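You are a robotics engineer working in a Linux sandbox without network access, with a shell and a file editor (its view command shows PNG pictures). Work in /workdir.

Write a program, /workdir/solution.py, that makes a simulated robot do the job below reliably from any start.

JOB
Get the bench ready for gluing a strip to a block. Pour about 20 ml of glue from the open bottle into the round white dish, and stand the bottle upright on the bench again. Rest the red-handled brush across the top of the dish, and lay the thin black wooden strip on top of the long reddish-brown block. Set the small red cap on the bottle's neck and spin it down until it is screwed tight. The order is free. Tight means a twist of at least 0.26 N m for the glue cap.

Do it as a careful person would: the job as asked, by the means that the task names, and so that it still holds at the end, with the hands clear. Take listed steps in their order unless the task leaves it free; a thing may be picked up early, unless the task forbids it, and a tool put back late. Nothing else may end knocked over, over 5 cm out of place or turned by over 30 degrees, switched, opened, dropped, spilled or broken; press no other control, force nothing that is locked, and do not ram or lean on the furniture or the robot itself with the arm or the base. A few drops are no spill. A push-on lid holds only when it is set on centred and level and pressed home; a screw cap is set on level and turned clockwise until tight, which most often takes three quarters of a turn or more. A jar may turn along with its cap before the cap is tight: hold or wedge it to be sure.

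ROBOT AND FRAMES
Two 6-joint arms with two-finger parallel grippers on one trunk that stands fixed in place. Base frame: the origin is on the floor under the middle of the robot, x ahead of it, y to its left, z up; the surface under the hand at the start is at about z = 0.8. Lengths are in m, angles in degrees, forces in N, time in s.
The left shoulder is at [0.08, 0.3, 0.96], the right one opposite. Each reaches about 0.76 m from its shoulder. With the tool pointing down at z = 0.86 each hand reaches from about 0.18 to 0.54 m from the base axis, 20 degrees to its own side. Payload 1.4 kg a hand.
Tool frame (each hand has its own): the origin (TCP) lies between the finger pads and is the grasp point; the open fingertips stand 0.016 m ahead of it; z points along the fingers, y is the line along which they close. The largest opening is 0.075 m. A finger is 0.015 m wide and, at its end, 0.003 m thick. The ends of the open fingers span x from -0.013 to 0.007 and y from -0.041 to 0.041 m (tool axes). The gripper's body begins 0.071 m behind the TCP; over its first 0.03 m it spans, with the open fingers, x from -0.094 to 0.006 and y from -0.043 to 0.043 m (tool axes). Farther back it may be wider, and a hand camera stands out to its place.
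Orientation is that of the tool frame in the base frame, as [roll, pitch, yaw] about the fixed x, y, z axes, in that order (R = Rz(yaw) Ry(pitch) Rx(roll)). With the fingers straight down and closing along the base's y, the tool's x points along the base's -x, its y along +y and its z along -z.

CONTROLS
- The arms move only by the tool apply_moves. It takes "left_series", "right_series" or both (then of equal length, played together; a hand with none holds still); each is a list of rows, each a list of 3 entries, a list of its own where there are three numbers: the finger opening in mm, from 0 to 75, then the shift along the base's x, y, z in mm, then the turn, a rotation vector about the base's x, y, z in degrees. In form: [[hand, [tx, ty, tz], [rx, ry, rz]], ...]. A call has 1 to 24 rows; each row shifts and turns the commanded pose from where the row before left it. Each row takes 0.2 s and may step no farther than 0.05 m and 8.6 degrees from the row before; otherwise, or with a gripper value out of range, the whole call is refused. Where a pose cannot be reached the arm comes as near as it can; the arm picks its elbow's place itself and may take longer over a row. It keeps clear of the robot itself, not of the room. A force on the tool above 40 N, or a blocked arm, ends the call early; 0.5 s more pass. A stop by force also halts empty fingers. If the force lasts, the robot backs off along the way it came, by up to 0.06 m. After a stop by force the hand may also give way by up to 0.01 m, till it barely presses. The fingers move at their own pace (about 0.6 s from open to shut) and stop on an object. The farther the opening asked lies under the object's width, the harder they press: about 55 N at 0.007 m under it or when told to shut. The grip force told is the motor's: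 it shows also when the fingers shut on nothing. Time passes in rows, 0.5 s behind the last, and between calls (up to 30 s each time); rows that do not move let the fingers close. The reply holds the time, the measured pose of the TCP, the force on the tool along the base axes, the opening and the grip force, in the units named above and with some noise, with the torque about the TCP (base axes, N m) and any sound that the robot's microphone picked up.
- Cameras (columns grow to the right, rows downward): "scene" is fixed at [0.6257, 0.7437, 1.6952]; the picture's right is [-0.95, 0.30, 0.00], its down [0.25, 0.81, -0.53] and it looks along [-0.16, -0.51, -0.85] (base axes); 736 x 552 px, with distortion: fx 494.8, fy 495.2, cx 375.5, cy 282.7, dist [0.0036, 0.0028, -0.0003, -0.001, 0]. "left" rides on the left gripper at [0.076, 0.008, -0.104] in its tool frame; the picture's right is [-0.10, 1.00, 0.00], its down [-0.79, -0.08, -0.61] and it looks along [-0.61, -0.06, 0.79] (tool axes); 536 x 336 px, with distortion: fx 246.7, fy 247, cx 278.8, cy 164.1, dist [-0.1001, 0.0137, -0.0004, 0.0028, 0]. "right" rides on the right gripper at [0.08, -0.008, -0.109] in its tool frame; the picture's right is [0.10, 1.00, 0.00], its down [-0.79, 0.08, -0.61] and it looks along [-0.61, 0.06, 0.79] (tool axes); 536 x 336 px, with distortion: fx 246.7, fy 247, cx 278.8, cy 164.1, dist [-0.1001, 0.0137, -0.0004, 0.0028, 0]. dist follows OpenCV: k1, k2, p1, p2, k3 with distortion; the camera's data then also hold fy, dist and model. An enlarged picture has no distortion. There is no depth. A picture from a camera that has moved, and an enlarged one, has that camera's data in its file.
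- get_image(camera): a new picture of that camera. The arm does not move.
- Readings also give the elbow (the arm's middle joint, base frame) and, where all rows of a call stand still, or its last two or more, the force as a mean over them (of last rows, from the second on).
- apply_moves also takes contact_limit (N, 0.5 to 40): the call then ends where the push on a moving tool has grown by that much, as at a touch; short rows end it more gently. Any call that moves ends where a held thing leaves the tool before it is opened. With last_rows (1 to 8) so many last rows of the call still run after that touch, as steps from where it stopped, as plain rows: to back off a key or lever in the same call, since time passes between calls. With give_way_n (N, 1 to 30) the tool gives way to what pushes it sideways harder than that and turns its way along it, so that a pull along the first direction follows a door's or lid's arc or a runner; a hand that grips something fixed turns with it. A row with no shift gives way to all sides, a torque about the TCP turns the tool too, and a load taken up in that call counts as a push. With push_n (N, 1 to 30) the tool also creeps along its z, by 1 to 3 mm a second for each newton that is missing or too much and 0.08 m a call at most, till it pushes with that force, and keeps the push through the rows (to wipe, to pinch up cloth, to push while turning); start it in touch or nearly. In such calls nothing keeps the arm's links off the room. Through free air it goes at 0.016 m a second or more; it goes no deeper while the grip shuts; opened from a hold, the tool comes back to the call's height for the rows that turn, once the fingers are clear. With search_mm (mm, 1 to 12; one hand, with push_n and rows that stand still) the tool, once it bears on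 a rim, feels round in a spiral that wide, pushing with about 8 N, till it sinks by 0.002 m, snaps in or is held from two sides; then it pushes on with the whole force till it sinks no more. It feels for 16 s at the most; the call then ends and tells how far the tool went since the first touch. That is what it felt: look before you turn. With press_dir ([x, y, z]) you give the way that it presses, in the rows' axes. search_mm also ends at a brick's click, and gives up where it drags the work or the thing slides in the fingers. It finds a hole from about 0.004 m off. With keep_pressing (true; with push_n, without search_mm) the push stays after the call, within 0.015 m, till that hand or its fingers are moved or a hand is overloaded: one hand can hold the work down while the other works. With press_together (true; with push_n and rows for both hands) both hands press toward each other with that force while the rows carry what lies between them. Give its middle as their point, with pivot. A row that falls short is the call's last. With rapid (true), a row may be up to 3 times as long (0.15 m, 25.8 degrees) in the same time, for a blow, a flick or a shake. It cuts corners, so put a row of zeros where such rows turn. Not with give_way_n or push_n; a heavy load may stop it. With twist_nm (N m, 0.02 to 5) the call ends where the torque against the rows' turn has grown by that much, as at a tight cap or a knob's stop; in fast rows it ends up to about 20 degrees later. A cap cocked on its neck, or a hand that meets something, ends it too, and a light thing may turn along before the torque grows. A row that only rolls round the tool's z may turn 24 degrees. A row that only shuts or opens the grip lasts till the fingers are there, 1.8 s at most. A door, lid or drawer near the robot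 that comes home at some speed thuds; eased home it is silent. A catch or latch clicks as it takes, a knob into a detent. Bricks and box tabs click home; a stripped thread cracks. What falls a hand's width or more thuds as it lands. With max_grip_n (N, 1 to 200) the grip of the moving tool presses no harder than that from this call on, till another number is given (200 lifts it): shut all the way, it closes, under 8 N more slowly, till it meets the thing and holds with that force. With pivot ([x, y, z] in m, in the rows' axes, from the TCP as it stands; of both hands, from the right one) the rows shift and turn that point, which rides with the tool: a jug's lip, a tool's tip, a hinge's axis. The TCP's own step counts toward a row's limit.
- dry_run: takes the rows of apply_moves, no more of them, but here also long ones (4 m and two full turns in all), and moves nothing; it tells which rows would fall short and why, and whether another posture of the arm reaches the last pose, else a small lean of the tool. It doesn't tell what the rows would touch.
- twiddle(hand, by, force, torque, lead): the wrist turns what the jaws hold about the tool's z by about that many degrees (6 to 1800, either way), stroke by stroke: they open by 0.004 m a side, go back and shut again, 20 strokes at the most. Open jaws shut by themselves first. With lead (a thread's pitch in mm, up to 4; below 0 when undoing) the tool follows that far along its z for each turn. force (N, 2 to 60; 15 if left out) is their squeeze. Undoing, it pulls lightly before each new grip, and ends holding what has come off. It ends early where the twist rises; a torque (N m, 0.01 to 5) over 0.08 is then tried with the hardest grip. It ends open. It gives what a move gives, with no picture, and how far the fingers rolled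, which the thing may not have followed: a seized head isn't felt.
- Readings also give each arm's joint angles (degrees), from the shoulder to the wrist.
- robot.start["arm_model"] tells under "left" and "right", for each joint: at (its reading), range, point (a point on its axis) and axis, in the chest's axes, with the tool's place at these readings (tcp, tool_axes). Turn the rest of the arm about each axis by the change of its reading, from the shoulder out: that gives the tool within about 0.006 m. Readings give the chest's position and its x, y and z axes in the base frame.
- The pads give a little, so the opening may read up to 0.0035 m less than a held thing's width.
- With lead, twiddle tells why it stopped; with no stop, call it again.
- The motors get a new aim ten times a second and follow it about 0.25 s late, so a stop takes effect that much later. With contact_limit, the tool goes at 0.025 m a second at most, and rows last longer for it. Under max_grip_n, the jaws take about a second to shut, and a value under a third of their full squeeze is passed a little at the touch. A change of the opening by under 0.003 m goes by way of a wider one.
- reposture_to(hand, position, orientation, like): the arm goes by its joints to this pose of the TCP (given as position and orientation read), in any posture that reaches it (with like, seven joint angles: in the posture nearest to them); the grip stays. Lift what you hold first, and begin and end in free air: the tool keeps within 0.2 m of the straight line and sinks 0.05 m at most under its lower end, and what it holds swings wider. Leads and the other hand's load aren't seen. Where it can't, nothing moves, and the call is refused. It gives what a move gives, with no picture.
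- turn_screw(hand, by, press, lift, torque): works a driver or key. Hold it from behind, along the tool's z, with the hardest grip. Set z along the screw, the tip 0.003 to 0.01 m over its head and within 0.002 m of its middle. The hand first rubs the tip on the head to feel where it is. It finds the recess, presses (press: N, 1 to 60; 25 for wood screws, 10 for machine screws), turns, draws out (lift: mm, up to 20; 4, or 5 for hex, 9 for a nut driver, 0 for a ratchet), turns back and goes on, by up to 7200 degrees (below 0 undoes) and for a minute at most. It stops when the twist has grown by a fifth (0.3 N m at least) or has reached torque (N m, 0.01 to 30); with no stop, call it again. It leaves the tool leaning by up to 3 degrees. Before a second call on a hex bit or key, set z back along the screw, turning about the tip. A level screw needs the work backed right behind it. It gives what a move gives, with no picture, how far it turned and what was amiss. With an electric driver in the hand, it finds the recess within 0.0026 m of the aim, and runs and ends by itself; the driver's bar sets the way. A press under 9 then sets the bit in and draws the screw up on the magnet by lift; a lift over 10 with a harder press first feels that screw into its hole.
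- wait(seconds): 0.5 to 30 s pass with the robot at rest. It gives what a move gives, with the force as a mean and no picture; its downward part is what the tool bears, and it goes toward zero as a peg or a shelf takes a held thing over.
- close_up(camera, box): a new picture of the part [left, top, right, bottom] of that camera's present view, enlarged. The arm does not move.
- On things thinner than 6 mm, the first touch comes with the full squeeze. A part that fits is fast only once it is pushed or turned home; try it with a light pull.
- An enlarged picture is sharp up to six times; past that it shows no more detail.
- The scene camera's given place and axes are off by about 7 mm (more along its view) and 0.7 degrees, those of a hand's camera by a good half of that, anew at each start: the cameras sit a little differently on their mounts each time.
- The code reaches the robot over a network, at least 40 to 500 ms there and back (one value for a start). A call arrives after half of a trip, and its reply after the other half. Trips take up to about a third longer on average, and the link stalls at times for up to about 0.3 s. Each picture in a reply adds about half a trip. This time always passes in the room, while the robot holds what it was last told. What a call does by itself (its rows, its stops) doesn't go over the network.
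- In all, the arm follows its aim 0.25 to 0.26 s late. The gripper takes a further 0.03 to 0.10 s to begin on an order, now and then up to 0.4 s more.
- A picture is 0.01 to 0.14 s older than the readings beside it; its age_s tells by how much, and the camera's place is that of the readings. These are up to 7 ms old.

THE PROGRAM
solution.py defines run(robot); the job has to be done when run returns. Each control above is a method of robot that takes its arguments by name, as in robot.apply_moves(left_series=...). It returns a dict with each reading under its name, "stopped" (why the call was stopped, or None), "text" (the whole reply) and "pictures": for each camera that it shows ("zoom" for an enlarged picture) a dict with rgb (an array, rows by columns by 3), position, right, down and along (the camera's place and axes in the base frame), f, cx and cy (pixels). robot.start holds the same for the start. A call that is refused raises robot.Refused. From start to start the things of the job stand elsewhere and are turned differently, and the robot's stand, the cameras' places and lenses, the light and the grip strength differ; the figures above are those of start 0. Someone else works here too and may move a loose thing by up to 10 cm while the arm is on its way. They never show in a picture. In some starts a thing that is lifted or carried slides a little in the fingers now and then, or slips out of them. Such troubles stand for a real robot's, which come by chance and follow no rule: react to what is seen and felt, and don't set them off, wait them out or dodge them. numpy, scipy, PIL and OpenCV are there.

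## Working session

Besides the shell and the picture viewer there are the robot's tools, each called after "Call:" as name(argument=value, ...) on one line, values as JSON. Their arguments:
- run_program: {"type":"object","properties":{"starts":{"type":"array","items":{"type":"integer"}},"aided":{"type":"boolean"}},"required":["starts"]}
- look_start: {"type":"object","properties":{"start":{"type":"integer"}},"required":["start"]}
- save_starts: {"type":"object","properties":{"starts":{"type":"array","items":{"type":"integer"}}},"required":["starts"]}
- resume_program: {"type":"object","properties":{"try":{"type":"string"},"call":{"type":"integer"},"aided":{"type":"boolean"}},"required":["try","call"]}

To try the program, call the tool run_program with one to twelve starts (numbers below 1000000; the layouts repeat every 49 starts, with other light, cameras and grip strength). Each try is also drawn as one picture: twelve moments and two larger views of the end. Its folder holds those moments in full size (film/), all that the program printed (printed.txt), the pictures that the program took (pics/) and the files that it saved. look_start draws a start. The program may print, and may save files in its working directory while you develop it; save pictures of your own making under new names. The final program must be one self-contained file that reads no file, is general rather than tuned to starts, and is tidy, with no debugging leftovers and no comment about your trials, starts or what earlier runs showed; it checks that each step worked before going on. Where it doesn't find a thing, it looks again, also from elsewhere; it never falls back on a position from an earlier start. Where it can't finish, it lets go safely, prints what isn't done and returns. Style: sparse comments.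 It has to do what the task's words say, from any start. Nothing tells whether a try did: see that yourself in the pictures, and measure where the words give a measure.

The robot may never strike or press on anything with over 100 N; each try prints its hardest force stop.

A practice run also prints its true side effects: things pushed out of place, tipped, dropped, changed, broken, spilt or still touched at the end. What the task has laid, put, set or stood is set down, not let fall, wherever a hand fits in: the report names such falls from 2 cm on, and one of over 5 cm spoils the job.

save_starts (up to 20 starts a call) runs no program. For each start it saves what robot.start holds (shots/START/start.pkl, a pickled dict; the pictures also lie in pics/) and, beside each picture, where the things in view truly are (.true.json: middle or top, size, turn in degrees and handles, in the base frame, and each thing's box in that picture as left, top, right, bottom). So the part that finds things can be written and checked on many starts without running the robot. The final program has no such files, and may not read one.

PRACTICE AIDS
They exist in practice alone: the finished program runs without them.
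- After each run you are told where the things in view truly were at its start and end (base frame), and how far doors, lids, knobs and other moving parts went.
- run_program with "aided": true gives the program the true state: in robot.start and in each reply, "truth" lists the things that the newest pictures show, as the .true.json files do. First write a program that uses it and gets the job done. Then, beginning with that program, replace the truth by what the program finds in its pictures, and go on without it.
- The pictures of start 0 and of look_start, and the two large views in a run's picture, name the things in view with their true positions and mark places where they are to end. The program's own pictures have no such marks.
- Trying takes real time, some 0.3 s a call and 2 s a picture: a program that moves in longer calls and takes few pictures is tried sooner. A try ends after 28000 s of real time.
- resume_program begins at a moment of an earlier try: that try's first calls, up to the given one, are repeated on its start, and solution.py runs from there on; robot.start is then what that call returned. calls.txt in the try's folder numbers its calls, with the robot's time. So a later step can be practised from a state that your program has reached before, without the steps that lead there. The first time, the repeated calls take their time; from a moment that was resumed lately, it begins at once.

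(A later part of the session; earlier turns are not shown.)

```bash
cd /workdir; cat src/d_things.py; cat src/e_rig.py
```

```text
# ---------------------------------------------------------------- the things

def lathe(*rings, count=28):
    angle = np.arange(count) * 2 * np.pi / count
    return np.vstack([np.c_[r * np.cos(angle), r * np.sin(angle), np.full(count, z)] for r, z in rings]) / 1000


def slab(outline, *layers):
    """A shape symmetric about z = 8 mm; each layer is a half thickness and how far it stays inside the outline."""
    start = outline[0][0]
    return np.array([[max(x, start + inset * (start < -80)), side * max(y - inset, 0), 8 + way * half]
                     for x, y in outline for half, inset in layers for side in (1, -1) for way in (1, -1)]) / 1000


def facing_up(x, y, z):
    points = box(x, y, [z])
    return points, np.tile(UP, (len(points), 1))


def facing_out(*rings, rise=0.0):
    points = lathe(*rings, count=14)
    return points, unit(unit(points * [1, 1, 0]) + rise * UP)


def sides(x, y, z):
    along, across = np.linspace(-0.8, 0.8, 5) * x, np.linspace(-0.8, 0.8, 5) * y
    return (np.vstack([box(along, [-y], [z]), box(along, [y], [z]), box([-x], across, [z]), box([x], across, [z])]),
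            np.repeat([[0, -1.0, 0], [0, 1, 0], [-1, 0, 0], [1, 0, 0]], 5, 0))


def outward(view, T, points, tangents):
    """Pixels of points on a closed curve and its outward normals in the picture."""
    uv = view.project(carry(T, points))
    along = unit(view.project(carry(T, points + 1e-3 * tangents)) - uv)
    normal = np.c_[along[:, 1], -along[:, 0]]
    return uv, normal * np.sign((normal * (uv - uv.mean(0))).sum(1))[:, None]


def summit(merit, height, steps):
    """Per row, the middle of the peak of height around the best merit, and the index of that."""
    best = np.clip(np.argmax(merit, 1), 3, merit.shape[1] - 4)
    row, around = np.arange(len(best)), best[:, None] + np.arange(-3, 4)
    top = height[row[:, None], around]
    weight = np.maximum(top - 0.6 * top.max(1, keepdims=True), 0) + 1e-6
    return (weight * steps[around]).sum(1) / weight.sum(1), (row, best)


class Thing:
    """Convex parts (for outlines), colour probes (for finding) and a size; x is its length."""

    def __init__(self, name, size, symmetry, parts, probes, seed, ring=None, seat=None):
        self.name, self.size, self.symmetry = name, np.array(size) / 1000, symmetry * DEG
        self.seat = (seat or size[2]) / 1000
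        self.parts, self.probes, self.ring = parts, probes, ring
        self.seed = seed[0], np.array(seed[1]) / 1000
        self.round = symmetry == 0
        self.T = self.support = None
        self.lost = False
        x, y, z = size[0] / 2, size[1] / 2, size[2]
        self.fence = facing_out((x + 5, 0)) if self.round else sides(x + 5, y + 5, 0)
        self.skin = np.vstack([part for _, part in parts]) if self.round else box(
            np.linspace(-x, x, int(x / 7) + 1), [-y, y], [0, z])

    @property
    def place(self):
        return self.T[:3, 3]

    @property
    def level(self):
        """The height of what it lies on."""
        return BENCH + (self.support.seat if self.support else 0)

    @property
    def known(self):
        return self.T is not None and not self.lost

    def distance(self, points, T=None):
        local = carry(inv(self.T if T is None else T), points)
        height = abs(local[..., 2] - self.size[2] / 2) - self.size[2] / 2
        if self.round:
            radius = self.size[0] / 2
            if self.name == "bottle":
                radius = np.interp(local[..., 2], [0.07, 0.091], [radius, 0.0145])
            out = [np.hypot(local[..., 0], local[..., 1]) - radius, height]
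        else:
            out = [abs(local[..., 0]) - self.size[0] / 2, abs(local[..., 1]) - self.size[1] / 2, height]
        return np.linalg.norm(np.maximum(out, 0), axis=0) + np.minimum(np.max(out, 0), 0)

    def silhouette(self, view, T=None):
        T = self.T if T is None else T
        if view.depth(carry(T, self.skin)).min() < 0.02:
            return np.zeros(view.shape, bool)
        return fill(view.shape, [view.project(carry(T, part)) for _, part in self.parts]) > 0

    def score(self, view, poses, ground=None):
        """How well the colours fit at each pose, and how much of the thing is in sight there."""
        def probe(points, normals, image, cull=True):
            world = carry(poses, points)
            uv = view.project(world)
            front = (unit(view.T[:3, 3] - world) * carry(pose(poses[:, :3, :3]), normals)).sum(-1) > 0.15
            front |= not cull
            return sample(image, uv), front & view.shows(uv), front

        total, shown, count = np.ones(len(poses)), 0, 0
        for colour, (points, normals) in self.probes:
            value, seen, front = probe(points, normals, view.colour(colour))
            total *= np.where(seen.any(1), (value * seen).sum(1) / np.maximum(seen.sum(1), 1) + 0.02, 0.7)
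            shown, count = shown + seen.sum(1), count + front.sum(1)
        total **= 1 / len(self.probes)
        if ground is not None:
            points, normals = self.fence
            low, seen_low, _ = probe(points, normals, ground, False)
            high, seen_high, _ = probe(points + self.size * UP, normals, ground, False)
            free = np.where(seen_low & seen_high, 0.15 + 0.85 * np.maximum(low, high), 0.8)
            total *= free.mean(1) ** 2
        return total, shown / np.maximum(count, 1)

    def edges(self, view, T, reach):
        """Rows of model point, image normal and the edge seen near it; and how many were sought."""
        span = (reach * view.scale(carry(T, self.size * UP / 2)[0]) + 5.5) // 1
        steps = np.arange(-span, span + 0.1, 0.5)
        bias = np.exp(-0.5 * (steps[6:-6] / span) ** 2)
        outlines = [view.project(carry(T, part)).astype(np.float32) for _, part in self.parts]
        hulls = [cv2.convexHull(uv, returnPoints=False)[:, 0] for uv in outlines]
        rows, count = [np.zeros((0, 7))], 0
        for k, ((colour, part), hull) in enumerate(zip(self.parts, hulls)):
            if colour is None:
                continue
            a, b = part[hull], part[np.roll(hull, -1)]
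            length = np.linalg.norm(outlines[k][np.roll(hull, -1)] - outlines[k][hull], axis=1)
            at = np.r_[0, np.cumsum(length)]
            where = np.linspace(0, at[-1], int(np.clip(at[-1] / 3, 24, 110)), endpoint=False) + 0.01
            i = np.clip(np.searchsorted(at, where) - 1, 0, len(a) - 1)
            points = a[i] + ((where - at[i]) / np.maximum(length[i], 1e-6))[:, None] * (b[i] - a[i])
            uv, normal = outward(view, T, points, unit(b[i] - a[i]))
            keep = view.shows(uv, 3) & view.shows(uv + 3 * normal) & view.shows(uv - 3 * normal)
            for j, other in enumerate(hulls):
                if j != k:
                    keep &= [cv2.pointPolygonTest(outlines[j][other], p, True) < -2 for p in (uv + 2.5 * normal).tolist()]
            if keep.any():
                line = uv[keep, None] + steps[:, None] * normal[keep, None]
                seen, own = sample(view.contrast(), line), sample(view.colour(colour), line)
                if self.name in ("block", "strip"):
                    own = np.maximum(own, sample(view.colour("shade"), line))
                slope = np.linalg.norm(seen[:, 8:-4] - seen[:, 4:-8], axis=-1)
                sharp = slope * (own[:, :-12] + 0.05) * view.shows(line[:, 6:-6])
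                beyond = (1.15 - own[:, 12:]) * (1 + sample(view.colour("cork"), line[:, 12:]))
                found, best = summit(sharp * beyond * bias, slope, steps[6:-6])
                rows.append(np.c_[points[keep], normal[keep], uv[keep] + found[:, None] * normal[keep]][sharp[best] > 16])
                count += keep.sum()
        if self.ring and view.scale(carry(T, self.size * UP)[0]) > 1100:
            points = lathe(self.ring, count=72)
            uv, normal = outward(view, T, points, unit(np.cross(UP, points)))
            keep = view.shows(uv, 3) & (unit(points[:, :2]) @ unit(carry(inv(T), view.T[:3, 3])[0, :2]) > -0.1)
            if keep.any():
                red = sample(view.tone[..., 0], uv[keep, None] + steps[:, None] * normal[keep, None])
                red = red[:, 6:-6] - red.min(1, keepdims=True)
                found, best = summit(red * bias, red, steps[6:-6])
                rows.append(np.c_[points[keep], normal[keep], uv[keep] + found[:, None] * normal[keep]][red[best] > 0.15])
                count += keep.sum()
        return np.vstack(rows), count

    def refine(self, views, place, prior, reaches=(0.005, 0.002, 0.001)):
        """Fit place(x) to the outline; prior holds the spread of each unknown. Returns pose and support."""
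        x, prior, support = np.zeros(len(prior)), np.asarray(prior), 0.0
        for reach in reaches:
            data = [(view, *self.edges(view, place(x), reach)) for view in views]
            if sum(len(rows) for _, rows, _ in data) < 10:
                return place(x), 0.0

            depths = [view.depth(carry(place(x), rows[:, :3])) * max(1, view.scale(place(x)[:3, 3]) * 0.0005) for view, rows, _ in data]
            firm = np.sqrt(max(sum(map(len, depths)) / 30, 1)) / prior

            def misfit(x):
                errors = []
                for (view, rows, _), depth in zip(data, depths):
                    points = carry(place(x), rows[:, :3])
                    errors.append(((view.project(points) - rows[:, 5:]) * rows[:, 3:5]).sum(1) * view.depth(points) / depth)
                return np.concatenate(errors + [x * firm])
            fit = least_squares(misfit, x, bounds=(-4 * prior, 4 * prior), x_scale=prior, f_scale=0.8, xtol=1e-3, ftol=1e-4,
                                loss="cauchy" if reach < 0.003 else "soft_l1")
            x = fit.x
            support = (abs(fit.fun[:-len(x)]) < 1.6).sum() / sum(count for _, _, count in data)
        return place(x), support

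    def fit_flat(self, views, start, reaches=(0.007, 0.004, 0.002, 0.001), spread=0.02):
        return self.refine(views, lambda x: start @ standing(x[0], x[1], x[2], 0),
                           [spread, spread, 1e-3 if self.round else 15 * spread], reaches)

    def bare(self, view, T):
        """The share of its outline that shows only the surface it should lie on."""
        parts = [fill(view.shape, [view.project(carry(T, part))]).astype(int) * (1 if colour else -9) for colour, part in self.parts]
        inside = grow(np.sum(parts, 0) > 0, -1 - 0.0005 * view.scale(T[:3, 3])) & ~view.hidden
        under = np.maximum(view.colour("cork"), view.colour("maroon") * (self.support is not None and not self.support.round))
        return under[inside].mean() if inside.any() else 0.0

    def find(self, view, low, high, z, ground):
        """The best pose lying flat at height z between two corners, with its merit; None if unseen."""
        colour, seed = self.seed
        v, u = np.nonzero((view.colour(colour) > 0.5) & ~view.hidden)
        if len(u) < 12:
            return None
        thin = np.random.default_rng(0).permutation(len(u))[:20000]
        spots = on_plane(view.T, view.rays(np.c_[u, v][thin]), z + seed[2])[:, :2]
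        spots = spots[(spots > low + seed[0]).all(1) & (spots < high - seed[0]).all(1)]
        if not len(spots):
            return None
        cell = 0.004 if self.size[1] < 0.04 else 0.006
        if self.name == "felt":
            spots = (spots[::len(spots) // 1500 + 1, None] + box([-35, -18, 0, 18, 35], [-35, -18, 0, 18, 35], [0])[:, :2]).reshape(-1, 2)
        spots = np.unique(np.round(spots / cell), axis=0)[:, None] * cell
        yaw = np.arange(0, max(self.symmetry - 1e-6, 1e-6), 9 * DEG)
        centres = spots[::len(spots) * len(yaw) // 30000 + 1] - seed[0] * np.c_[np.cos(yaw), np.sin(yaw)]
        poses = standing(centres[..., 0], centres[..., 1], yaw, z).reshape(-1, 4, 4)
        if len(poses) > 3000:
            rough = view.project(carry(poses, self.probes[0][1][0][::2]))
            poses = poses[np.argsort(-sample(view.colour(self.probes[0][0]), rough).mean(1))[:6000]]
        score, shown = self.score(view, poses, ground)
        score *= ramp(shown, 0.2, 0.7)
        best = None
        for _ in range(3):
            k = np.argmax(score)
            if score[k] < 0.25 or best and score[k] < best[1] ** 2:
                break
            score[np.linalg.norm(poses[:, :2, 3] - poses[k, :2, 3], axis=1) < 0.025] = 0
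            T, support = self.fit_flat([view], poses[k])
            fit, sight = self.score(view, T[None], ground)
            merit = np.sqrt(fit[0]) * support * ramp(sight[0], 0.2, 0.7)
            if best is None or merit > best[1]:
                best = T, merit
        return best if best and best[1] > 0.35 else None


def make_things():
    """The things, tall and large ones first."""
    bulb = [(-82.5, 3), (-80, 8), (-75, 12.5), (-66, 15), (-56, 14), (-38, 9.5)]
    things = [
        Thing("bottle", (53, 53, 114), 0,
              [("label", lathe((26, 1), (26.8, 4), (26.8, 70), (24.7, 75), (14, 88))), ("label", lathe((11.6, 88), (11.6, 113.5)))],
              [("cream", facing_out((23, 77), (18, 83), rise=0.8)), ("label", facing_out((26.5, 15), (26.5, 35), (26.5, 58))),
               ("neck", facing_out((11.5, 97), (11.5, 108)))], ("cream", (0, 0, 80)), ring=(13.8, 88), seat=96),
        Thing("dish", (69, 69, 35), 0, [("grey", lathe((31.5, 0.5), (33.3, 4), (34.8, 28), (35, 34.7)))],
              [("grey", (lathe((31.5, 35), (18, 35), count=14), np.tile(UP, (28, 1)))), ("grey", facing_out((33, 8), (33.5, 22)))],
              ("grey", (0, 0, 35)), seat=33),
        Thing("block", (195, 60, 18), 180, [("maroon", box([-97.5, 97.5], [-30, 30], [0, 18]))],
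              [("maroon", facing_up(np.linspace(-90, 90, 7), [-23, 0, 23], 18))], ("maroon", (0, 0, 18))),
        Thing("brush", (165, 30, 16), 360,
              [("red", slab(bulb, (1.5, 0), (5, 3), (6.5, 8))), ("red", slab([(-40, 9.5), (-8, 9.5)], (2, 0), (5, 2.5))),
               ("grey", slab([(-8, 12), (28, 12)], (3, 0), (6, 2.5))),
               ("black", np.vstack([slab([(28, 12.3), (76, 13.3)], (3, 0), (5.5, 2)), slab([(82.5, 13)], (2, 0))]))],
              [("red", facing_up([-76, -58, -48, -38, -28, -16], [-5, 0, 5], 12)), ("grey", facing_up([0, 10, 20], [-7, 0, 7], 14)),
               ("black", facing_up([38, 55, 72], [-7, 0, 7], 13))], ("red", (-45, 0, 12))),
        Thing("cap", (29, 29, 24), 0, [("gloss", lathe((14.5, 0), (14.5, 22.5), (13.5, 24)))],
              [("red", facing_out((14.5, 4), (14.5, 14))), ("gloss", (lathe((11, 24), (5, 24), count=8), np.tile(UP, (16, 1))))],
              ("red", (0, 0, 20))),
        Thing("strip", (89, 20, 7), 180, [("ebony", box([-44.2, 44.2], [-9.7, 9.7], [0, 6.9]))],
              [("ebony", facing_up(np.linspace(-40, 40, 7), [-6, 0, 6], 7))], ("ebony", (0, 0, 7))),
        Thing("felt", (70, 50, 30), 180, [("grey", box([-34, 34], [-24, 24], [1, 7])), (None, box([-33, 33], [-23, 23], [7, 30]))],
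              [("grey", sides(35, 25, 4)), ("cork", facing_up([-22, 0, 22], [-14, 14], 30))], ("grey", (0, 0, 4))),
    ]
    return {thing.name: thing for thing in things}


# ---------------------------------------------------------------- moving

PARK = np.array([15, -45, 118, 55, 0, 0]) * DEG
SURVEY = np.array([[6, 11, 105, 30, 20, -92], [2, 23, 77, 74, -2, -61], [-17, 19, 84, 60, -26, -17],
                   [-10, 25, 74, 61, 14, 29], [-18, 25, 75, 73, -14, 60]]) * DEG


def mirrored(hand, q):
    return q * np.array([SIDE[hand], 1, 1, 1, SIDE[hand], SIDE[hand]])


def joint_path(a, b):
    return np.linspace(a, b, int(abs(b - a).max() / (1.5 * DEG)) + 2)


def pace(hand, path, speed):
    """Postures one row apart, in runs short enough for one call that each ease in and out."""
    T = fk(hand, path)
    distance, angle = gap(T[:-1], T[1:])
    cost = np.max([distance / 0.034, angle / (6 * DEG), abs(np.diff(path, axis=0)).max(1) / (7 * DEG)], 0)
    at = np.r_[0, np.cumsum(cost / speed + 1e-9)]
    calls = int(at[-1] / 20) + 1
    count = int(np.ceil(at[-1] / calls + 0.7))
    share = np.cumsum([min(k + 1, count - k, 2) for k in range(count)], dtype=float)
    return [np.array([np.interp((k + share / share[-1]) * at[-1] / calls, at, joint) for joint in path.T]).T
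            for k in range(calls)]


class Arm:
    """One arm: its readings, what has been learnt about their errors, and what it holds."""

    def __init__(self, hand, start):
        self.hand = hand
        self.offset, self.base, self.drift = np.zeros(6), np.zeros(3), np.eye(4)
        self.sag = np.zeros(6)
        self.aim = read_pose(start, hand)
        self.mount = inv(self.aim) @ camera_pose(start["pictures"][hand])
        self.opening = 0.075
        self.held = self.hold = self.first_hold = self.hold_bias = None
        self.update(start)

    def update(self, reply):
        self.reading = read_joints(reply, self.hand)
        self.width = reply[self.hand + "_gripper_width"]
        self.moment = np.array(reply[self.hand + "_moment"])
        self.follow()

    def follow(self):
        if self.held:
            self.held.T = self.T @ self.hold

    @property
    def q(self):
        return self.reading + self.offset

    @property
    def T(self):
        return self.tool(self.q)

    def tool(self, q):
        return shifted(fk(self.hand, q), self.base) @ self.drift

    def posture(self, T):
        return ik(self.hand, shifted(T @ inv(self.drift), -self.base))

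    def line(self, A, B):
        distance, angle = gap(A, B)
        return self.posture(blend(A, B, np.linspace(0, 1, int(max(distance / 0.008, angle / (2 * DEG))) + 2)))

    def levelled(self, q):
        """The nearest posture with the wrist in the same place in which the load leans by less than 50 degrees."""
        T = self.tool(q)
        wrist = carry(T, -TOOL)[0]
        R = spin(box(*[np.arange(-900, 901, 100)] * 2, [0])) @ T[:3, :3]
        near = self.posture(pose(R, wrist + R @ TOOL))
        good = (lean(R @ self.hold[:3, :3]) < 50 * DEG) & (slack(near) > 2 * DEG)
        return near[np.argmin(np.linalg.norm(near - q, axis=1) + 9 * ~good)]

    def friction(self, q):
        reach = np.linalg.norm((links(self.hand, q)[3] - arm_base(self.hand))[:2])
        return np.array([0.15, np.interp(reach, [0.36, 0.52], [0.45, 0.8]), 0.33, 0.2, 0.26, 0.16]) * DEG

    def row(self, T):
        shift, twist = T[:3, 3] - self.aim[:3, 3], rotvec(T[:3, :3] @ self.aim[:3, :3].T)
        share = 1 / max(1, np.linalg.norm(shift) / 0.049, np.linalg.norm(twist) / (8.5 * DEG))
        self.aim = pose(spin(twist * share) @ self.aim[:3, :3], self.aim[:3, 3] + shift * share)
        return [self.opening * 1000, (shift * share * 1000).tolist(), (twist * share / DEG).tolist()]

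    def rows(self, postures):
        """Rows through the postures; each joint is led a little to overcome its friction."""
        last, way, rows = self.q, np.zeros(6), []
        for q in postures:
            way, last = np.clip(way + (q - last) / (0.12 * DEG), -1, 1), q
            rows.append(self.row(fk(self.hand, q - self.offset + self.sag + self.friction(q) * way)))
        return rows

    def learn(self, wanted):
        short = wanted - self.q
        self.sag = np.clip(self.sag + short - 0.5 * np.clip(short, -0.4 * DEG, 0.4 * DEG), -5 * DEG, 5 * DEG)

    def lose_aim(self):
        self.aim = fk(self.hand, self.reading + self.sag)

    def still(self, count):
        return [[self.opening * 1000, [0, 0, 0], [0, 0, 0]] for _ in range(count)]

    def spheres(self, q=None, opening=None):
        q = self.q if q is None else q
        hand = gripper_spheres(max(self.width, self.opening) if opening is None else opening, self.mount[:3, 3])
        centres, radii = link_spheres(self.hand, q)
        return np.concatenate([carry(self.tool(q), hand[:, :3]), centres + self.base], -2), np.r_[hand[:, 3], radii]


class Rig:
    """Both arms in the room: free space, routes and moves."""

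    def __init__(self, robot):
        self.robot = robot
        self.arms = {hand: Arm(hand, robot.start) for hand in SIDE}
        self.things = make_things()
        self.low = self.high = None
        self.random = np.random.default_rng(0)

    def other(self, arm):
        return self.arms["left" if arm.hand == "right" else "right"]

    def call(self, name, **arguments):
        reply = getattr(self.robot, name)(**arguments)
        for arm in self.arms.values():
            arm.update(reply)
        return reply

    def play(self, paths, speed=1.0, rest=0, touching=False):
        """Follow one path of postures for each arm."""
        runs = {arm: pace(arm.hand, path, speed) for arm, path in paths.items()}
        for k in range(max(map(len, runs.values()))):
            rows = {arm: arm.rows(run[k]) for arm, run in runs.items() if k < len(run)}
            count = min(max(map(len, rows.values())) + rest * all(k + 1 >= len(run) for run in runs.values()), 24)
            stopped = self.call("apply_moves", **{
                arm.hand + "_series": series + arm.still(count - len(series)) for arm, series in rows.items()})["stopped"]
            for arm in rows:
                if stopped:
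                    arm.lose_aim()
                elif not touching:
                    arm.learn(runs[arm][k][-1])
            if stopped:
                self.call("wait", seconds=0.7)
                raise Trouble(f"a move was stopped: {stopped}")

    def slide(self, arm, T, speed=0.6, rest=0, touching=False):
        path = arm.line(arm.T, T)
        if slack(path).min() < min(slack(arm.q), 0) - 2 * DEG:
            raise Trouble("a straight move leaves the arm's reach")
        self.play({arm: path}, speed, rest, touching)

    def settle(self, arm, T, within=0.0015, tries=5):
        for _ in range(tries):
            distance, angle = gap(arm.T, T)
            if distance < within and angle < within * 10:
                break
            self.slide(arm, T, 0.5, rest=1)

    def fingers(self, arm, opening, **options):
        arm.opening = opening
        return self.call("apply_moves", **{arm.hand + "_series": arm.still(2)}, **options)

    def clearance(self, arm, q, opening=None, load=None, ignore=(), partner=True):
        """Room above the bench and room to everything else, for each posture.

        Fingertips and load are meant to come near the bench and count as 5 mm higher.
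        """
        centres, radii = arm.spheres(q, opening)
        allowance = 0.005 * (np.arange(len(radii)) < 24)
        thing, hold = load or (arm.held, arm.hold)
        if thing:
            skin = thing.skin[::len(thing.skin) // 60 + 1]
            centres = np.concatenate([centres, carry(arm.tool(q) @ hold, skin)], 1)
            radii, allowance = np.r_[radii, np.zeros(len(skin))], np.r_[allowance, np.full(len(skin), 0.005)]
        x, y, z = np.moveaxis(centres, -1, 0)
        walls = np.minimum(self.high[0] - x, np.maximum(y - self.low[1] + 0.04, z - 1.08) - 0.01)
        body = np.minimum(np.maximum(np.maximum(x - 0.16, abs(y) - 0.42), z - 0.9), np.hypot(x + 0.06, y) - 0.06)
        room = np.minimum(walls, np.where(radii > 0.044, 1, body)) - radii
        sizes = np.broadcast_to(radii, room.shape)
        low = np.nonzero(z - radii < BENCH + 0.17)
        points = centres[low]
        for other in self.things.values():
            if other.T is not None and other is not thing and other not in ignore:
                near = (abs(points - other.place) < other.size.max() + 0.06).all(1)
                where = low[0][near], low[1][near]
                room[where] = np.minimum(room[where], other.distance(points[near]) - sizes[where])
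        if partner is not False:
            theirs, their_radii = self.other(arm).spheres(partner if np.ndim(partner) else None)
            near = np.nonzero(((centres > theirs.min(0) - 0.13) & (centres < theirs.max(0) + 0.13)).all(-1))
            if len(near[0]):
                apart = (cdist(centres[near], theirs) - their_radii).min(1)
                room[near] = np.minimum(room[near], apart - sizes[near] - 0.004)
        return (z - radii + allowance).min(1) - BENCH, np.minimum(room.min(1), 0.05)

    def passable(self, arm, path, margin, ignore=()):
        if slack(path).min() < min(1.5 * DEG, slack(path[0]), slack(path[-1])) - 0.5 * DEG:
            return False
        T = arm.tool(path)
        if arm.held and arm.held.name == "bottle":
            tilt = lean(T @ arm.hold)
            if tilt.max() > max(tilt[0], tilt[-1], 56 * DEG) + 2 * DEG:
                return False
        distance, angle = gap(T[:-1], T[1:])
        run = np.r_[0, np.cumsum(distance + 0.05 * angle)]
        for room, need in zip(self.clearance(arm, path, ignore=ignore), (0.02, margin)):
            if (room < np.minimum(need, np.minimum(room[0] + 0.15 * run, room[-1] + 0.15 * (run[-1] - run))) - 0.002).any():
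                return False
        return True

    def routes(self, arm, goal):
        """Paths to a posture, the short and low ones first."""
        start = arm.q
        A, B = arm.tool(start), arm.tool(goal)
        yield joint_path(start, goal)
        yield arm.line(A, B)
        for height, back in [(0.85, 0), (0.875, 0), (0.91, 0), (0.91, 0.05), (0.96, 0), (0.96, 0.06), (1.02, 0.04)]:
            ends = []
            for T in (A, B):
                inward = unit((arm_base(arm.hand) - T[:3, 3]) * [1, 1, 0])
                ends.append(arm.line(T, shifted(T, UP * max(height - T[2, 3], 0) + back * inward)))
            yield np.vstack([ends[0], joint_path(ends[0][-1], ends[1][-1]), ends[1][::-1]])
            yield np.vstack([ends[0], arm.line(arm.tool(ends[0][-1]), arm.tool(ends[1][-1])), ends[1][::-1]])
            if arm.held and arm.held.name == "bottle":
                stops = [ends[0][-1], *map(arm.levelled, np.linspace(ends[0][-1], ends[1][-1], 5)[1:-1]), ends[1][-1]]
                yield np.vstack([ends[0], *map(joint_path, stops, stops[1:]), ends[1][::-1]])
        for k in range(200):
            vias = []
            for T in (A, B):
                R = rz(self.random.normal(0, 0.3)) @ T[:3, :3]
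                vias.append(arm.posture(pose(R, T[:3, 3] + self.random.normal([-0.03, 0, 0.06], 0.03 + k / 4000))))
            if self.random.random() < 0.3:
                vias.insert(1, mirrored(arm.hand, SURVEY[2] + self.random.normal(0, 0.25, 6)))
            if slack(np.array(vias)).min() > 2 * DEG:
                stops = [start] + vias + [goal]
                yield np.vstack(list(map(joint_path, stops, stops[1:])))

    def travel(self, arm, goal, speed=1.0, rest=1, ignore=()):
        """Go to a pose or a posture by a free route."""
        goal = arm.posture(goal) if goal.shape == (4, 4) else goal
        for margin in (0.022, 0.008):
            for path in self.routes(arm, goal):
                if self.passable(arm, path, margin, ignore):
                    return self.play({arm: path}, speed if margin > 0.01 else min(speed, 0.5), rest)
        raise Trouble(f"no free route for the {arm.hand} arm")

    def park(self, arm):
        goal = mirrored(arm.hand, PARK)
        if abs(arm.q - goal).max() > 8 * DEG:
            self.travel(arm, goal, rest=0)
            arm.drift = np.eye(4)
```

```bash
cd /workdir; cat src/b_view.py | sed -n 1,140p; cat dev/x18.py dev/tools.py dev/xc.py dev/cv.py dev/off.py dev/lg.sh dev/ev.sh
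```

```text
# ---------------------------------------------------------------- pictures

def ramp(x, zero, one):
    return np.clip((x - zero) / (one - zero), 0, 1)


def sample(image, uv):
    flat = np.asarray(uv, np.float32).reshape(-1, 2)
    count = len(flat)
    flat = np.vstack([flat, np.zeros((-count % 512 or 512, 2), np.float32)]).reshape(-1, 512, 2)
    out = cv2.remap(image, flat, None, cv2.INTER_LINEAR, borderMode=cv2.BORDER_REPLICATE)
    return out.reshape((-1,) + image.shape[2:])[:count].reshape(uv.shape[:-1] + image.shape[2:])


def fill(shape, polygons):
    mask = np.zeros(shape, np.uint8)
    for polygon in polygons:
        points = np.clip(polygon, -2e4, 2e4).astype(np.float32)
        cv2.fillConvexPoly(mask, np.round(cv2.convexHull(points) * 8).astype(np.int32), 1, shift=3)
    return mask


def grow(mask, pixels):
    size = 2 * abs(int(pixels)) + 1
    kernel = cv2.getStructuringElement(cv2.MORPH_ELLIPSE, (size, size))
    return (cv2.dilate if pixels > 0 else cv2.erode)(mask.astype(np.uint8), kernel) > 0


def camera_pose(picture):
    u, _, vt = np.linalg.svd(np.array([picture["right"], picture["down"], picture["along"]], float).T)
    return pose(u @ vt, picture["position"])


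class View:
    """A picture with its lens and the best estimate of where it was taken."""

    def __init__(self, picture, T, cork=None):
        self.rgb = np.asarray(picture["rgb"])
        self.shape = self.rgb.shape[:2]
        self.f = np.array([picture["f"], picture.get("fy", picture["f"])], float)
        self.c = np.array([picture["cx"], picture["cy"]], float) - 0.5
        self.dist = np.array(picture.get("dist", np.zeros(5)), float)
        self.T = T
        self.hidden = np.zeros(self.shape, bool)
        self.located = False
        smooth = cv2.GaussianBlur(self.rgb.astype(np.float32), (0, 0), 0.8) + 4
        self.tone = np.dstack([np.log(smooth[..., 0] / smooth[..., 1]), np.log(smooth[..., 1] / smooth[..., 2]),
                               np.log(smooth.mean(-1))])
        self.cork = self.cork_tone() if cork is None else cork
        self.maps = {}

    def cork_tone(self):
        tone = self.tone[::3, ::3].reshape(-1, 3)
        tone = tone[(tone[:, 0] > 0.05) & (tone[:, 0] < 0.5) & (tone[:, 1] > 0.24) & (tone[:, 1] < 0.7)]
        return np.median(tone, 0) if len(tone) > 300 else np.array([0.27, 0.41, 4.6], np.float32)

    def colour(self, name):
        """How much each pixel looks like a material, judged against the cork."""
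        if name not in self.maps:
            self.maps[name] = COLOURS[name](*np.moveaxis(self.tone - self.cork, -1, 0)).astype(np.float32)
        return self.maps[name]

    def contrast(self):
        """The picture with its differences in hue from the cork raised above those in light."""
        if "contrast" not in self.maps:
            cork = unit(np.exp([self.cork[0], 0, -self.cork[1]]))
            self.maps["contrast"] = (self.rgb @ (4 * np.eye(3) - 3 * np.outer(cork, cork))).astype(np.float32)
        return self.maps["contrast"]

    def without(self, mask):
        view = copy.copy(self)
        view.hidden = self.hidden | mask
        return view

    def project(self, points):
        local = (np.asarray(points) - self.T[:3, 3]) @ self.T[:3, :3]
        depth = np.maximum(local[..., 2], 1e-3)
        x, y = local[..., 0] / depth, local[..., 1] / depth
        if self.dist.any():
            k1, k2, p1, p2, k3 = self.dist
            r2 = np.minimum(x * x + y * y, 3.0)
            k = 1 + r2 * (k1 + r2 * (k2 + r2 * k3))
            u, v = np.clip(x, -2, 2), np.clip(y, -2, 2)
            x, y = x * k + 2 * p1 * u * v + p2 * (r2 + 2 * u * u), y * k + p1 * (r2 + 2 * v * v) + 2 * p2 * u * v
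        return np.stack([x, y], -1) * self.f + self.c

    def rays(self, uv):
        xy = (np.asarray(uv, float).reshape(-1, 1, 2) - self.c) / self.f
        if self.dist.any():
            xy = cv2.undistortPoints(xy, np.eye(3), self.dist)
        return np.c_[xy[:, 0], np.ones(len(xy))]

    def inside(self, uv, border=1):
        return ((uv >= border) & (uv <= np.array(self.shape[::-1]) - 1 - border)).all(-1)

    def shows(self, uv, border=1):
        pixel = np.clip(np.round(uv), 0, np.array(self.shape[::-1]) - 1).astype(int)
        return self.inside(uv, border) & ~self.hidden[pixel[..., 1], pixel[..., 0]]

    def depth(self, points):
        return (points - self.T[:3, 3]) @ self.T[:3, 2]

    def scale(self, point):
        """Pixels per metre at a point."""
        return self.f[0] / max(self.depth(point), 0.03)

    def frame(self, points):
        """A box in the picture's shape that holds the points, enlarged six times at most."""
        uv, size = self.project(points), np.array(self.shape[::-1])
        half = size * np.clip((np.ptp(uv, axis=0) / size).max(), 1 / 6, 1) / 2
        middle = np.clip((uv.min(0) + uv.max(0)) / 2, half, size - half)
        return np.r_[middle - half, middle + half].round().astype(int).tolist()


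def on_plane(T, rays, z=BENCH):
    d = rays @ T[:3, :3].T
    return T[:3, 3] + d * ((z - T[2, 3]) / np.minimum(d[:, 2], -1e-3))[:, None]


COLOURS = {
    "cork": lambda a, b, l: ramp(abs(a), 0.13, 0.07) * ramp(b, -0.22, -0.12) * ramp(b, 0.3, 0.2),
    "red": lambda a, b, l: np.maximum(ramp(a, 0.16, 0.36) * ramp(b, -0.05, -0.14), ramp(a, 0.38, 0.55)),
    "maroon": lambda a, b, l: ramp(a, -0.17, -0.07) * ramp(a, 0.45, 0.32) * ramp(b, -0.2, -0.3),
    "ebony": lambda a, b, l: ramp(a, -0.04, -0.13) * ramp(b, -0.14, -0.26) * ramp(l, 1.1, 0.6),
    "shade": lambda a, b, l: ramp(l, -0.7, -1.1),
    "black": lambda a, b, l: ramp(a, -0.02, -0.1) * ramp(b, -0.08, -0.18) * ramp(l, -0.1, -0.5),
    "grey": lambda a, b, l: ramp(a, -0.06, -0.15) * ramp(a, -0.5, -0.42) * ramp(b, -0.12, -0.22),
    "label": lambda a, b, l: ramp(a, -0.035, -0.095),
    "cream": lambda a, b, l: ramp(a, -0.04, -0.1) * ramp(a, -0.36, -0.26) * ramp(b, -0.26, -0.16),
    "gloss": lambda a, b, l: np.maximum(COLOURS["red"](a, b, l), 0.6 * ramp(b, -0.2, -0.32)),
    "neck": lambda *tone: np.maximum(COLOURS["cream"](*tone), COLOURS["red"](*tone)),
}


class BenchMap:
    """The cork's grain seen from above, a millimetre to a cell."""
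    ORIGIN, CELL, SHAPE = np.array([0.1, -0.8]), 0.001, (900, 1720)
    HALF = 17

    def __init__(self):
def run(robot):
    job=start(robot); guarded(job,job.work)

import pickle, time, os
np.set_printoptions(precision=2,suppress=True,linewidth=200)
NM={'glue bottle':'bottle','glue dish':'dish','glue brush':'brush','ebony strip':'strip','mahogany block':'block','glue cap':'cap','felt buffing block':'felt'}
class Tap:
    def __init__(s,robot,count=0):
        s.r=robot; s.start=robot.start; s.Refused=robot.Refused; s.count=count; s.truth={}; s.log=[]; s.t=0; s.wall={}; s.note(robot.start)
    def note(s,r):
        s.t=r.get('time_s',s.t)
        for t in r.get('truth',[]) or []:
            s.truth[NM.get(t['name'],t['name'])]=t
    def __getattr__(s,name):
        def f(**k):
            w=time.time(); t=s.t; r=getattr(s.r,name)(**k); s.count+=1; s.note(r); s.last=r; a=s.wall.setdefault(name,[0,0,0]); a[0]+=1; a[1]+=time.time()-w; a[2]+=s.t-t
            s.log.append((name,k,{a:b for a,b in r.items() if a!='pictures'}))
            if r.get('stopped'): print('STOP',s.count,name,r['stopped'])
            return r
        return f
    def pose(s,n):
        t=s.truth[n]; return standing(t['centre'][0],t['centre'][1],t['yaw']*DEG,t['foot_top_z'][0])
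def use_truth(rig,names=None):
    for n,th in rig.things.items():
        if n in rig.robot.truth and (names is None or n in names): th.T=rig.robot.pose(n)
    b=rig.robot.truth.get('cork-faced assembly bench')
    if b: rig.low=np.array(b['top'][:2])-[.29,.62]; rig.high=np.array(b['top'][:2])+[.29,.62]
def save_state(rig,eyes,name,job=None,quiet=False):
    d=dict(count=rig.robot.count,truth=rig.robot.truth,low=rig.low,high=rig.high,
      arms={h:{k:(v.name if isinstance(v,Thing) else v) for k,v in vars(a).items()} for h,a in rig.arms.items()},
      things={n:{k:(v.name if isinstance(v,Thing) else v) for k,v in vars(t).items() if k not in('parts','probes','seed','fence','skin','ring','size')} for n,t in rig.things.items()},
      grain=eyes.map.grain.astype(np.float16),known=eyes.map.known,scene_error=eyes.scene_error,oT=eyes.overview.T,start=rig.robot.start,axes=eyes.axes,job={k:v for k,v in vars(job).items() if isinstance(v,(int,float,bool,str,set,list,np.ndarray,np.bool_))} if job else {})
    pickle.dump(d,open(f'state_{name}.pkl','wb')); quiet or print('state',name,'call',rig.robot.count,'t',rig.robot.t)
def load_state(robot,path):
    d=pickle.load(open(path,'rb')); tap=Tap(robot,d['count']); tap.truth={**d['truth'],**tap.truth}; tap.start=d['start']
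    rig=Rig(tap); eyes=Eyes(rig); rig.low,rig.high=(d['low'],d['high']) if 'low' in d else (np.array([d['wall']-.58,d['edge']]),np.array([d['wall'],d['edge']+1.24]))
    for n,t in d['things'].items(): vars(rig.things[n]).update(t); rig.things[n].support=rig.things.get(t.get('support'))
    for h,a in d['arms'].items():
        vars(rig.arms[h]).update(a); rig.arms[h].held=rig.things[a['held']] if a['held'] else None
    eyes.map.grain=d['grain'].astype(np.float32); eyes.map.known=d['known']; eyes.scene_error=d['scene_error']; eyes.overview.T=d['oT']; eyes.calibrated=True; eyes.axes=d.get('axes',{}); rig.saved=d.get('job',{})
    return rig,eyes
def keep(name,**k):
    pickle.dump({a:(dict(rgb=v.rgb,f=v.f,c=v.c,dist=v.dist,T=v.T,cork=v.cork,hidden=np.packbits(v.hidden)) if isinstance(v,View) else v) for a,v in k.items()},open(name+'.pkl','wb'))
def pour_poses(lip,psi,sigma,theta):
    R=rz(psi)@ry(theta); return pose(R@rz(sigma),lip-(R@np.array([.011,0,.114])))
def ring(T,r,z): return carry(T,lathe((r,z[0]),(r,z[1])))
def extra(r): return [l for l in r['text'].split('\n') if not l.startswith(('left_','right_','chest','time_s','left joints','right joints'))]
def err(rig,th,T=None):
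    T=th.T if T is None else T; t=rig.robot.truth.get(th.name)
    if t is None or T is None: return '?'
    d=(carry(T,th.size*UP/2)[0]-t['centre'])*1000; a='' if th.round else f" {((heading(T)-t['yaw']*DEG+th.symmetry/2)%th.symmetry-th.symmetry/2)/DEG:.0f}d"
    return f"{d.round(1)}{a} lean {lean(T)/DEG:.0f}/{t.get('tilt')}"
def spy(cls,name,after):
    f=getattr(cls,name)
    def g(s,*a,**k):
        r=f(s,*a,**k); after(s,r,*a,**k); return r
    setattr(cls,name,g)
def say(rig,*a):
    print(f'[{rig.robot.count} {rig.robot.t:.0f}s]',*a,file=open('log.txt','a'))
    if a[0] in ('TROUBLE','DONE'): print(f'[{rig.robot.count}]',*a)
def spies():
    def conf(s,r,th,views):
        if r and (r[1]<.5 or r[2]<.4 or r[3]>(.45 if th.name in('bottle','felt') else .1) or gap(r[0],th.T)[0]>.006):
            say(s.rig,'  confirm',th.name,f'{r[1]:.2f} {r[2]:.2f} bare {r[3]:.2f}',err(s.rig,th,r[0]),'was',err(s.rig,th))
            if r[1]+r[2]<.7 or r[3]>(.5 if th.name in('bottle','felt') else .15): keep(f'c{s.rig.robot.count}_{th.name}',v=s.screened(views[0],th),T=th.T,fit=r[0],truth=s.rig.robot.truth.get(th.name))
    spy(Eyes,'confirm',conf)
    spy(Eyes,'look',lambda s,r,arm: s.calibrated and not r.located and say(s.rig,'  not located'))
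    spy(Eyes,'seek',lambda s,r,th,*a,**k: s.rig.robot.t>34 and say(s.rig,'  seek',th.name,r,err(s.rig,th)))
    def hold(s,r,arm,view,guess):
        d=inv(guess)@r[0]; say(s.rig,'  hold',arm.held.name,f'{r[1]:.2f}','change',(d[:3,3]*1000).round(1),(rotvec(d[:3,:3])/DEG).round(),'belief',err(s.rig,arm.held,arm.T@arm.hold),'w',arm.width); keep(f'h{s.rig.robot.count}_{arm.held.name}',v=view,T=arm.T@guess,fit=arm.T@r[0],tool=arm.T)
    spy(Eyes,'in_hand',hold)
    spy(Hands,'rake',lambda s,r,th: say(s.rig,'pulled',th.name,th.place,err(s.rig,th)))
    spy(Hands,'grasp',lambda s,r,arm,th,g: say(s.rig,'grasp',arm.hand,th.name,f'tilt {np.arccos(np.clip(-g[2,2],-1,1))/DEG*-np.sign(g[2,0]):.0f} x {g[0,3]*1000:.0f}',r,err(s.rig,th),'w',arm.width,'drift',(arm.drift[:3,3]*1000).round(1)))
    spy(Hands,'lower',lambda s,r,arm,T: say(s.rig,'lowered',((arm.T-T)[:3,3]*1000).round(1),arm.held and err(s.rig,arm.held)))
    spy(Hands,'release',lambda s,r,arm,*a: say(s.rig,'released',arm.hand))
    hunt=Eyes.hunt
    def h(s,th):
        if not th.known: hunt(s,th); say(s.rig,'hunted',th.name,err(s.rig,th))
    Eyes.hunt=h
def attempt(rig,f):
    try: f(); say(rig,'DONE',f.__name__); return True
    except Trouble as e: say(rig,'TROUBLE',f.__name__,e)
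def capsetup(robot,path):
    global rig,eyes,tap,job,H,L,R,b,c,at,rep,pic
    spies(); rig,eyes=load_state(robot,path); tap=rig.robot; job=Job(rig,eyes); H=job.hands
    L,R=rig.arms['left'],rig.arms['right']; b,c=job.bottle,job.cap
    def at(a,h): return b.T@pose(rz(a),h*UP)@inv(L.hold)
    def rep(tag,look=True):
        r=tap.last
        if look: eyes.look(L)
        tb,tc=tap.truth['bottle'],tap.truth['cap']; T=L.T@L.hold
        print(tag,tap.count,((T[:3,3]-b.place)*1000).round(1),round(heading(T)/DEG),'F',r.get('left_mean force',r['left_ft_force']),'M',r['left_moment'],'w',L.width,'cap',tc['centre'],tc['yaw'],tc['tilt'],'b',tb['centre'],tb['yaw'],tb['tilt'],extra(r)[:3] if r.get('stopped') or 'ound' in r['text'] else '')
    def pic(n):
        v=eyes.look(L); keep(n,v=v,z=eyes.zoom(L,v,np.vstack([ring(b.T,30,(70,114)),ring(c.T,16,(0,24))])),b=b.T,c=c.T)
def jac(hand,q):
    T=fk(hand,q); D=fk(hand,q+1e-5*np.eye(6))
    return np.c_[D[:,:3,3]-T[:3,3],rotvec(D[:,:3,:3]@T[:3,:3].T)]/1e-5
def more_spies():
    def glue(s,r,dish,view):
        b=s.rig.things['bottle']; say(s.rig,'  glue',f'{r:.1f} tilt {lean(b.T)/DEG:.1f}',err(s.rig,b)); keep('glue',z=view,d=dish.T,b=b.T)
    spy(Eyes,'glue_in',glue)
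    spy(Eyes,'steer_by',lambda s,r,arm,th,w: say(s.rig,'  steer',r,(arm.drift[:3,3]*1000).round(1),'cap',[s.rig.robot.truth.get('cap',{}).get(k) for k in('yaw','tilt','foot_top_z')],'bottle yaw',s.rig.robot.truth.get('bottle',{}).get('yaw')))
    for name in ('lay_strip','pour','set_cap','tighten','rest_brush'):
        def wrapit(name,f):
            def g(s):
                save_state(s.rig,s.eyes,f'{s.rig.robot.count}_{name}',s,quiet=True); say(s.rig,'BEGIN',name)
                try: f(s)
                except Trouble as e: say(s.rig,'FAILED',name,e); raise
                say(s.rig,'END',name)
            g.__name__=name; return g
        setattr(Job,name,wrapit(name,getattr(Job,name)))
    play=Rig.play
    def p(s,paths,speed=1.,rest=0,touching=False):
        play(s,paths,speed,rest,touching)
        if touching and speed==.4 and rest==2:
            t=list(paths)[0]; say(s,'  twist',round((t.moment[2]-s.other(t).moment[2])/2,2),t.moment[2],'w',t.width)
    Rig.play=p
def verdict(job,lacks):
    say(job.rig,'LACKS',lacks); print('lacks',lacks,'poured',round(job.poured,1),'cpu',round(time.process_time()),'wall',round(sum(v[1] for v in job.rig.robot.wall.values())))
def resume_job(robot,path):
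    spies(); more_spies(); rig,eyes=load_state(robot,path); job=Job(rig,eyes); vars(job).update(rig.saved); return job
class Abort(BaseException): pass
def watchdog(limit=1100,fails=4):
    note=Tap.note
    def n(s,r):
        note(s,r); b=s.truth.get('bottle')
        if s.t>limit: raise Abort('too long')
        if b and b.get('tilt',0)>60 and b['centre'][2]<.835: raise Abort('bottle down')
    Tap.note=n
    clear=Job.clear_hands; count=[0]
    def c(s):
        count[0]+=1
        if count[0]>fails+1: raise Abort('too many failures')
        return clear(s)
    Job.clear_hands=c
def cap_spies():
    slide=Rig.slide
    def sl(s,arm,T,speed=.6,rest=0,touching=False):
        was=arm.T; cap=arm.held and arm.held.name=='cap' and touching and speed==.12 and T[2,3]>.87
        if cap:
            b,c=s.things['bottle'],s.things['cap']; tb,tc=s.robot.truth['bottle'],s.robot.truth['cap']
            A=np.array([unit(arm.T[:3,0]*[1,1,0]),unit(arm.T[:3,1]*[1,1,0])])
            if c.place[2]>.9135: say(s,'  peck true',(A@(np.array(tc['centre'])-tb['centre'])*1000).round(1),'belief',(A@(carry(c.T,c.size*UP/2)[0]-b.place)*1000).round(1),'z',round(tc['foot_top_z'][0]*1000-914),round(c.place[2]*1000-914,1),'tilt',tc['tilt'],tb['tilt'])
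        slide(s,arm,T,speed,rest,touching)
        if cap: say(s,'    step',round(c.place[2]*1000-914,1),'lag',round((arm.T-T)[2,3]*1000,1),'btilt',s.robot.truth['bottle']['tilt'],s.robot.truth['cap']['tilt'])
    Rig.slide=sl
def guarded(job,f):
    try: verdict(job,f())
    except Abort as e: print('ABORT',e); say(job.rig,'ABORT',e)
def only(*names):
    und=Job.undone
    Job.undone=lambda s:[(l,f) for l,f in und(s) if f.__name__ in names]
def start(robot,limit=1100,fails=4):
    spies(); more_spies(); cap_spies(); watchdog(limit,fails); tap=Tap(robot); rig=Rig(tap); eyes=Eyes(rig); job=Job(rig,eyes)
    eyes.survey(); say(rig,'survey',' | '.join(n+' '+err(rig,t) for n,t in rig.things.items())); return job
from off import *
# cv.py cols run:name ... : saved confirm/hold pictures with outlines
ths=make_things(); ims=[]
for a in sys.argv[2:]:
    run,n=a.split(':'); d=load(run,n); v=loadview(run,n,'v'); th=ths[n.split('_')[1]]; s=2 if int(sys.argv[1])<3 else 1
    im=big(v,s); h=cv2.resize(v.hidden.astype(np.uint8),im.shape[1::-1],interpolation=0)
    im[(h>0)&~grow(h,-1)]=(255,0,255)
    outline(im,v,th,d['T'],(0,255,255),s)
    if 'fit' in d: outline(im,v,th,d['fit'],(255,255,0),s)
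    cv2.putText(im,a,(4,14),0,.5,(255,255,0),1); ims.append(cv2.resize(im,(804,504)) if s==2 else cv2.resize(im,(536,336)))
show(ims,int(sys.argv[1]))
from lib import *
exec(open('/workdir/dev/tools.py').read())
class Fake:
    Refused=Exception
    def __init__(s,start): s.start=start
def truth_of(S):
    out={}
    for f in glob.glob(f'/workdir/shots/{S}/pics/000_*.true.json'):
        for t in json.load(open(f))['things']: out[NM.get(t['name'],t['name'])]=t
    return out
def world(S):
    st=pickle.load(open(f'/workdir/shots/{S}/start.pkl','rb')); tap=Tap(Fake(st)); tap.truth=truth_of(S); rig=Rig(tap); use_truth(rig)
    for a in rig.arms.values(): a.reading=mirrored(a.hand,PARK)
    return rig
def loadview(run,name,key):
    d=pickle.load(open(f'/workdir/runs/{run}/{name}.pkl','rb'))[key]
    v=View(dict(rgb=d['rgb'],f=d['f'][0],fy=d['f'][1],cx=d['c'][0]+.5,cy=d['c'][1]+.5,dist=d['dist']),d['T'],d['cork'])
    v.hidden=np.unpackbits(d['hidden'])[:v.shape[0]*v.shape[1]].reshape(v.shape)>0; return v
def load(run,name): return pickle.load(open(f'/workdir/runs/{run}/{name}.pkl','rb'))
def outline(im,view,th,T,c=(0,255,255),s=1):
    for _,part in th.parts:
        cv2.polylines(im,[np.round((cv2.convexHull(view.project(carry(T,part)).astype(np.float32))+.5)*s*8-4).astype(np.int32)],True,c,1,cv2.LINE_AA,3)
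def circle(im,view,T,r,z,c=(0,255,255),s=1):
    uv=view.project(carry(T,lathe((r,z),count=60)))
    for u in (uv+.5)*s-.5: cv2.circle(im,tuple(np.round(u*8).astype(int).tolist()),6,c,-1,cv2.LINE_AA,3)
def big(view,s=2): return cv2.resize(view.rgb,None,fx=s,fy=s,interpolation=cv2.INTER_CUBIC)
def show(ims,cols=2,name='/tmp/v.png'):
    h=max(i.shape[0] for i in ims); w=max(i.shape[1] for i in ims); ims=[np.pad(i,((0,h-i.shape[0]),(0,w-i.shape[1]),(0,0))) for i in ims]
    while len(ims)%cols: ims.append(ims[0]*0)
    cv2.imwrite(name,np.vstack([np.hstack(ims[i:i+cols]) for i in range(0,len(ims),cols)])[...,::-1])
CAL=[f'015_start{k}' for k in [1,7,12,*range(16,25)]]
RUNS=[f'007_start{k}' for k in (0,2,3)]+[f'014_start{k}' for k in range(4,16) if k not in(7,12)]+CAL
def survey_of(run):
    rig,eyes=load_state(Fake(pickle.load(open(f'/workdir/runs/{run}/state_survey.pkl','rb'))['start']),f'/workdir/runs/{run}/state_survey.pkl')
    return rig,eyes,[loadview(run,os.path.basename(f)[:-4],'v') for f in sorted(glob.glob(f'/workdir/runs/{run}/view*.pkl'))]
def align(A,B):
    a,b=A.mean(0),B.mean(0); H=(A-a).T@(B-b); t=np.arctan2(H[0,1]-H[1,0],H[0,0]+H[1,1]); R=rz(t); return pose(R,np.r_[b,0]-R@np.r_[a,0])
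def state(run,name):
    p=f'/workdir/runs/{run}/state_{name}.pkl'; return load_state(Fake(pickle.load(open(p,'rb'))['start']),p)
def picture(run,n):
    d=json.load(open(f'/workdir/runs/{run}/pics/{n}.json')); d['rgb']=cv2.imread(f'/workdir/runs/{run}/pics/{n}.png')[...,::-1].copy(); return d
#!/bin/bash
# lg.sh run from to [pattern]
awk -v a=$2 -v b=$3 '{n=substr($1,2)+0; if(n>=a&&n<=b) print}' /workdir/runs/$1/log.txt | grep -v hunted | grep -E "${4:-.}" | sed 's/  */ /g; s/\[ /[/g' | cut -c1-${W:-130} | head -${N:-45}
#!/bin/bash
# ev.sh run : unusual events
cd /workdir/runs; for d in $1_start*; do echo -n "${d#*start}: "; grep -E "seek|grasp.*False|hunted|pulled|FAILED|not located" $d/log.txt | sed 's/  */ /g; s/\[ /[/g; s/ lean.*//; s/ [0-9]*s\]//' | awk '/not located/{n++; next}{printf "%s; ",$0} END{print "unlocated",n}' | cut -c1-${W:-420}; done
```

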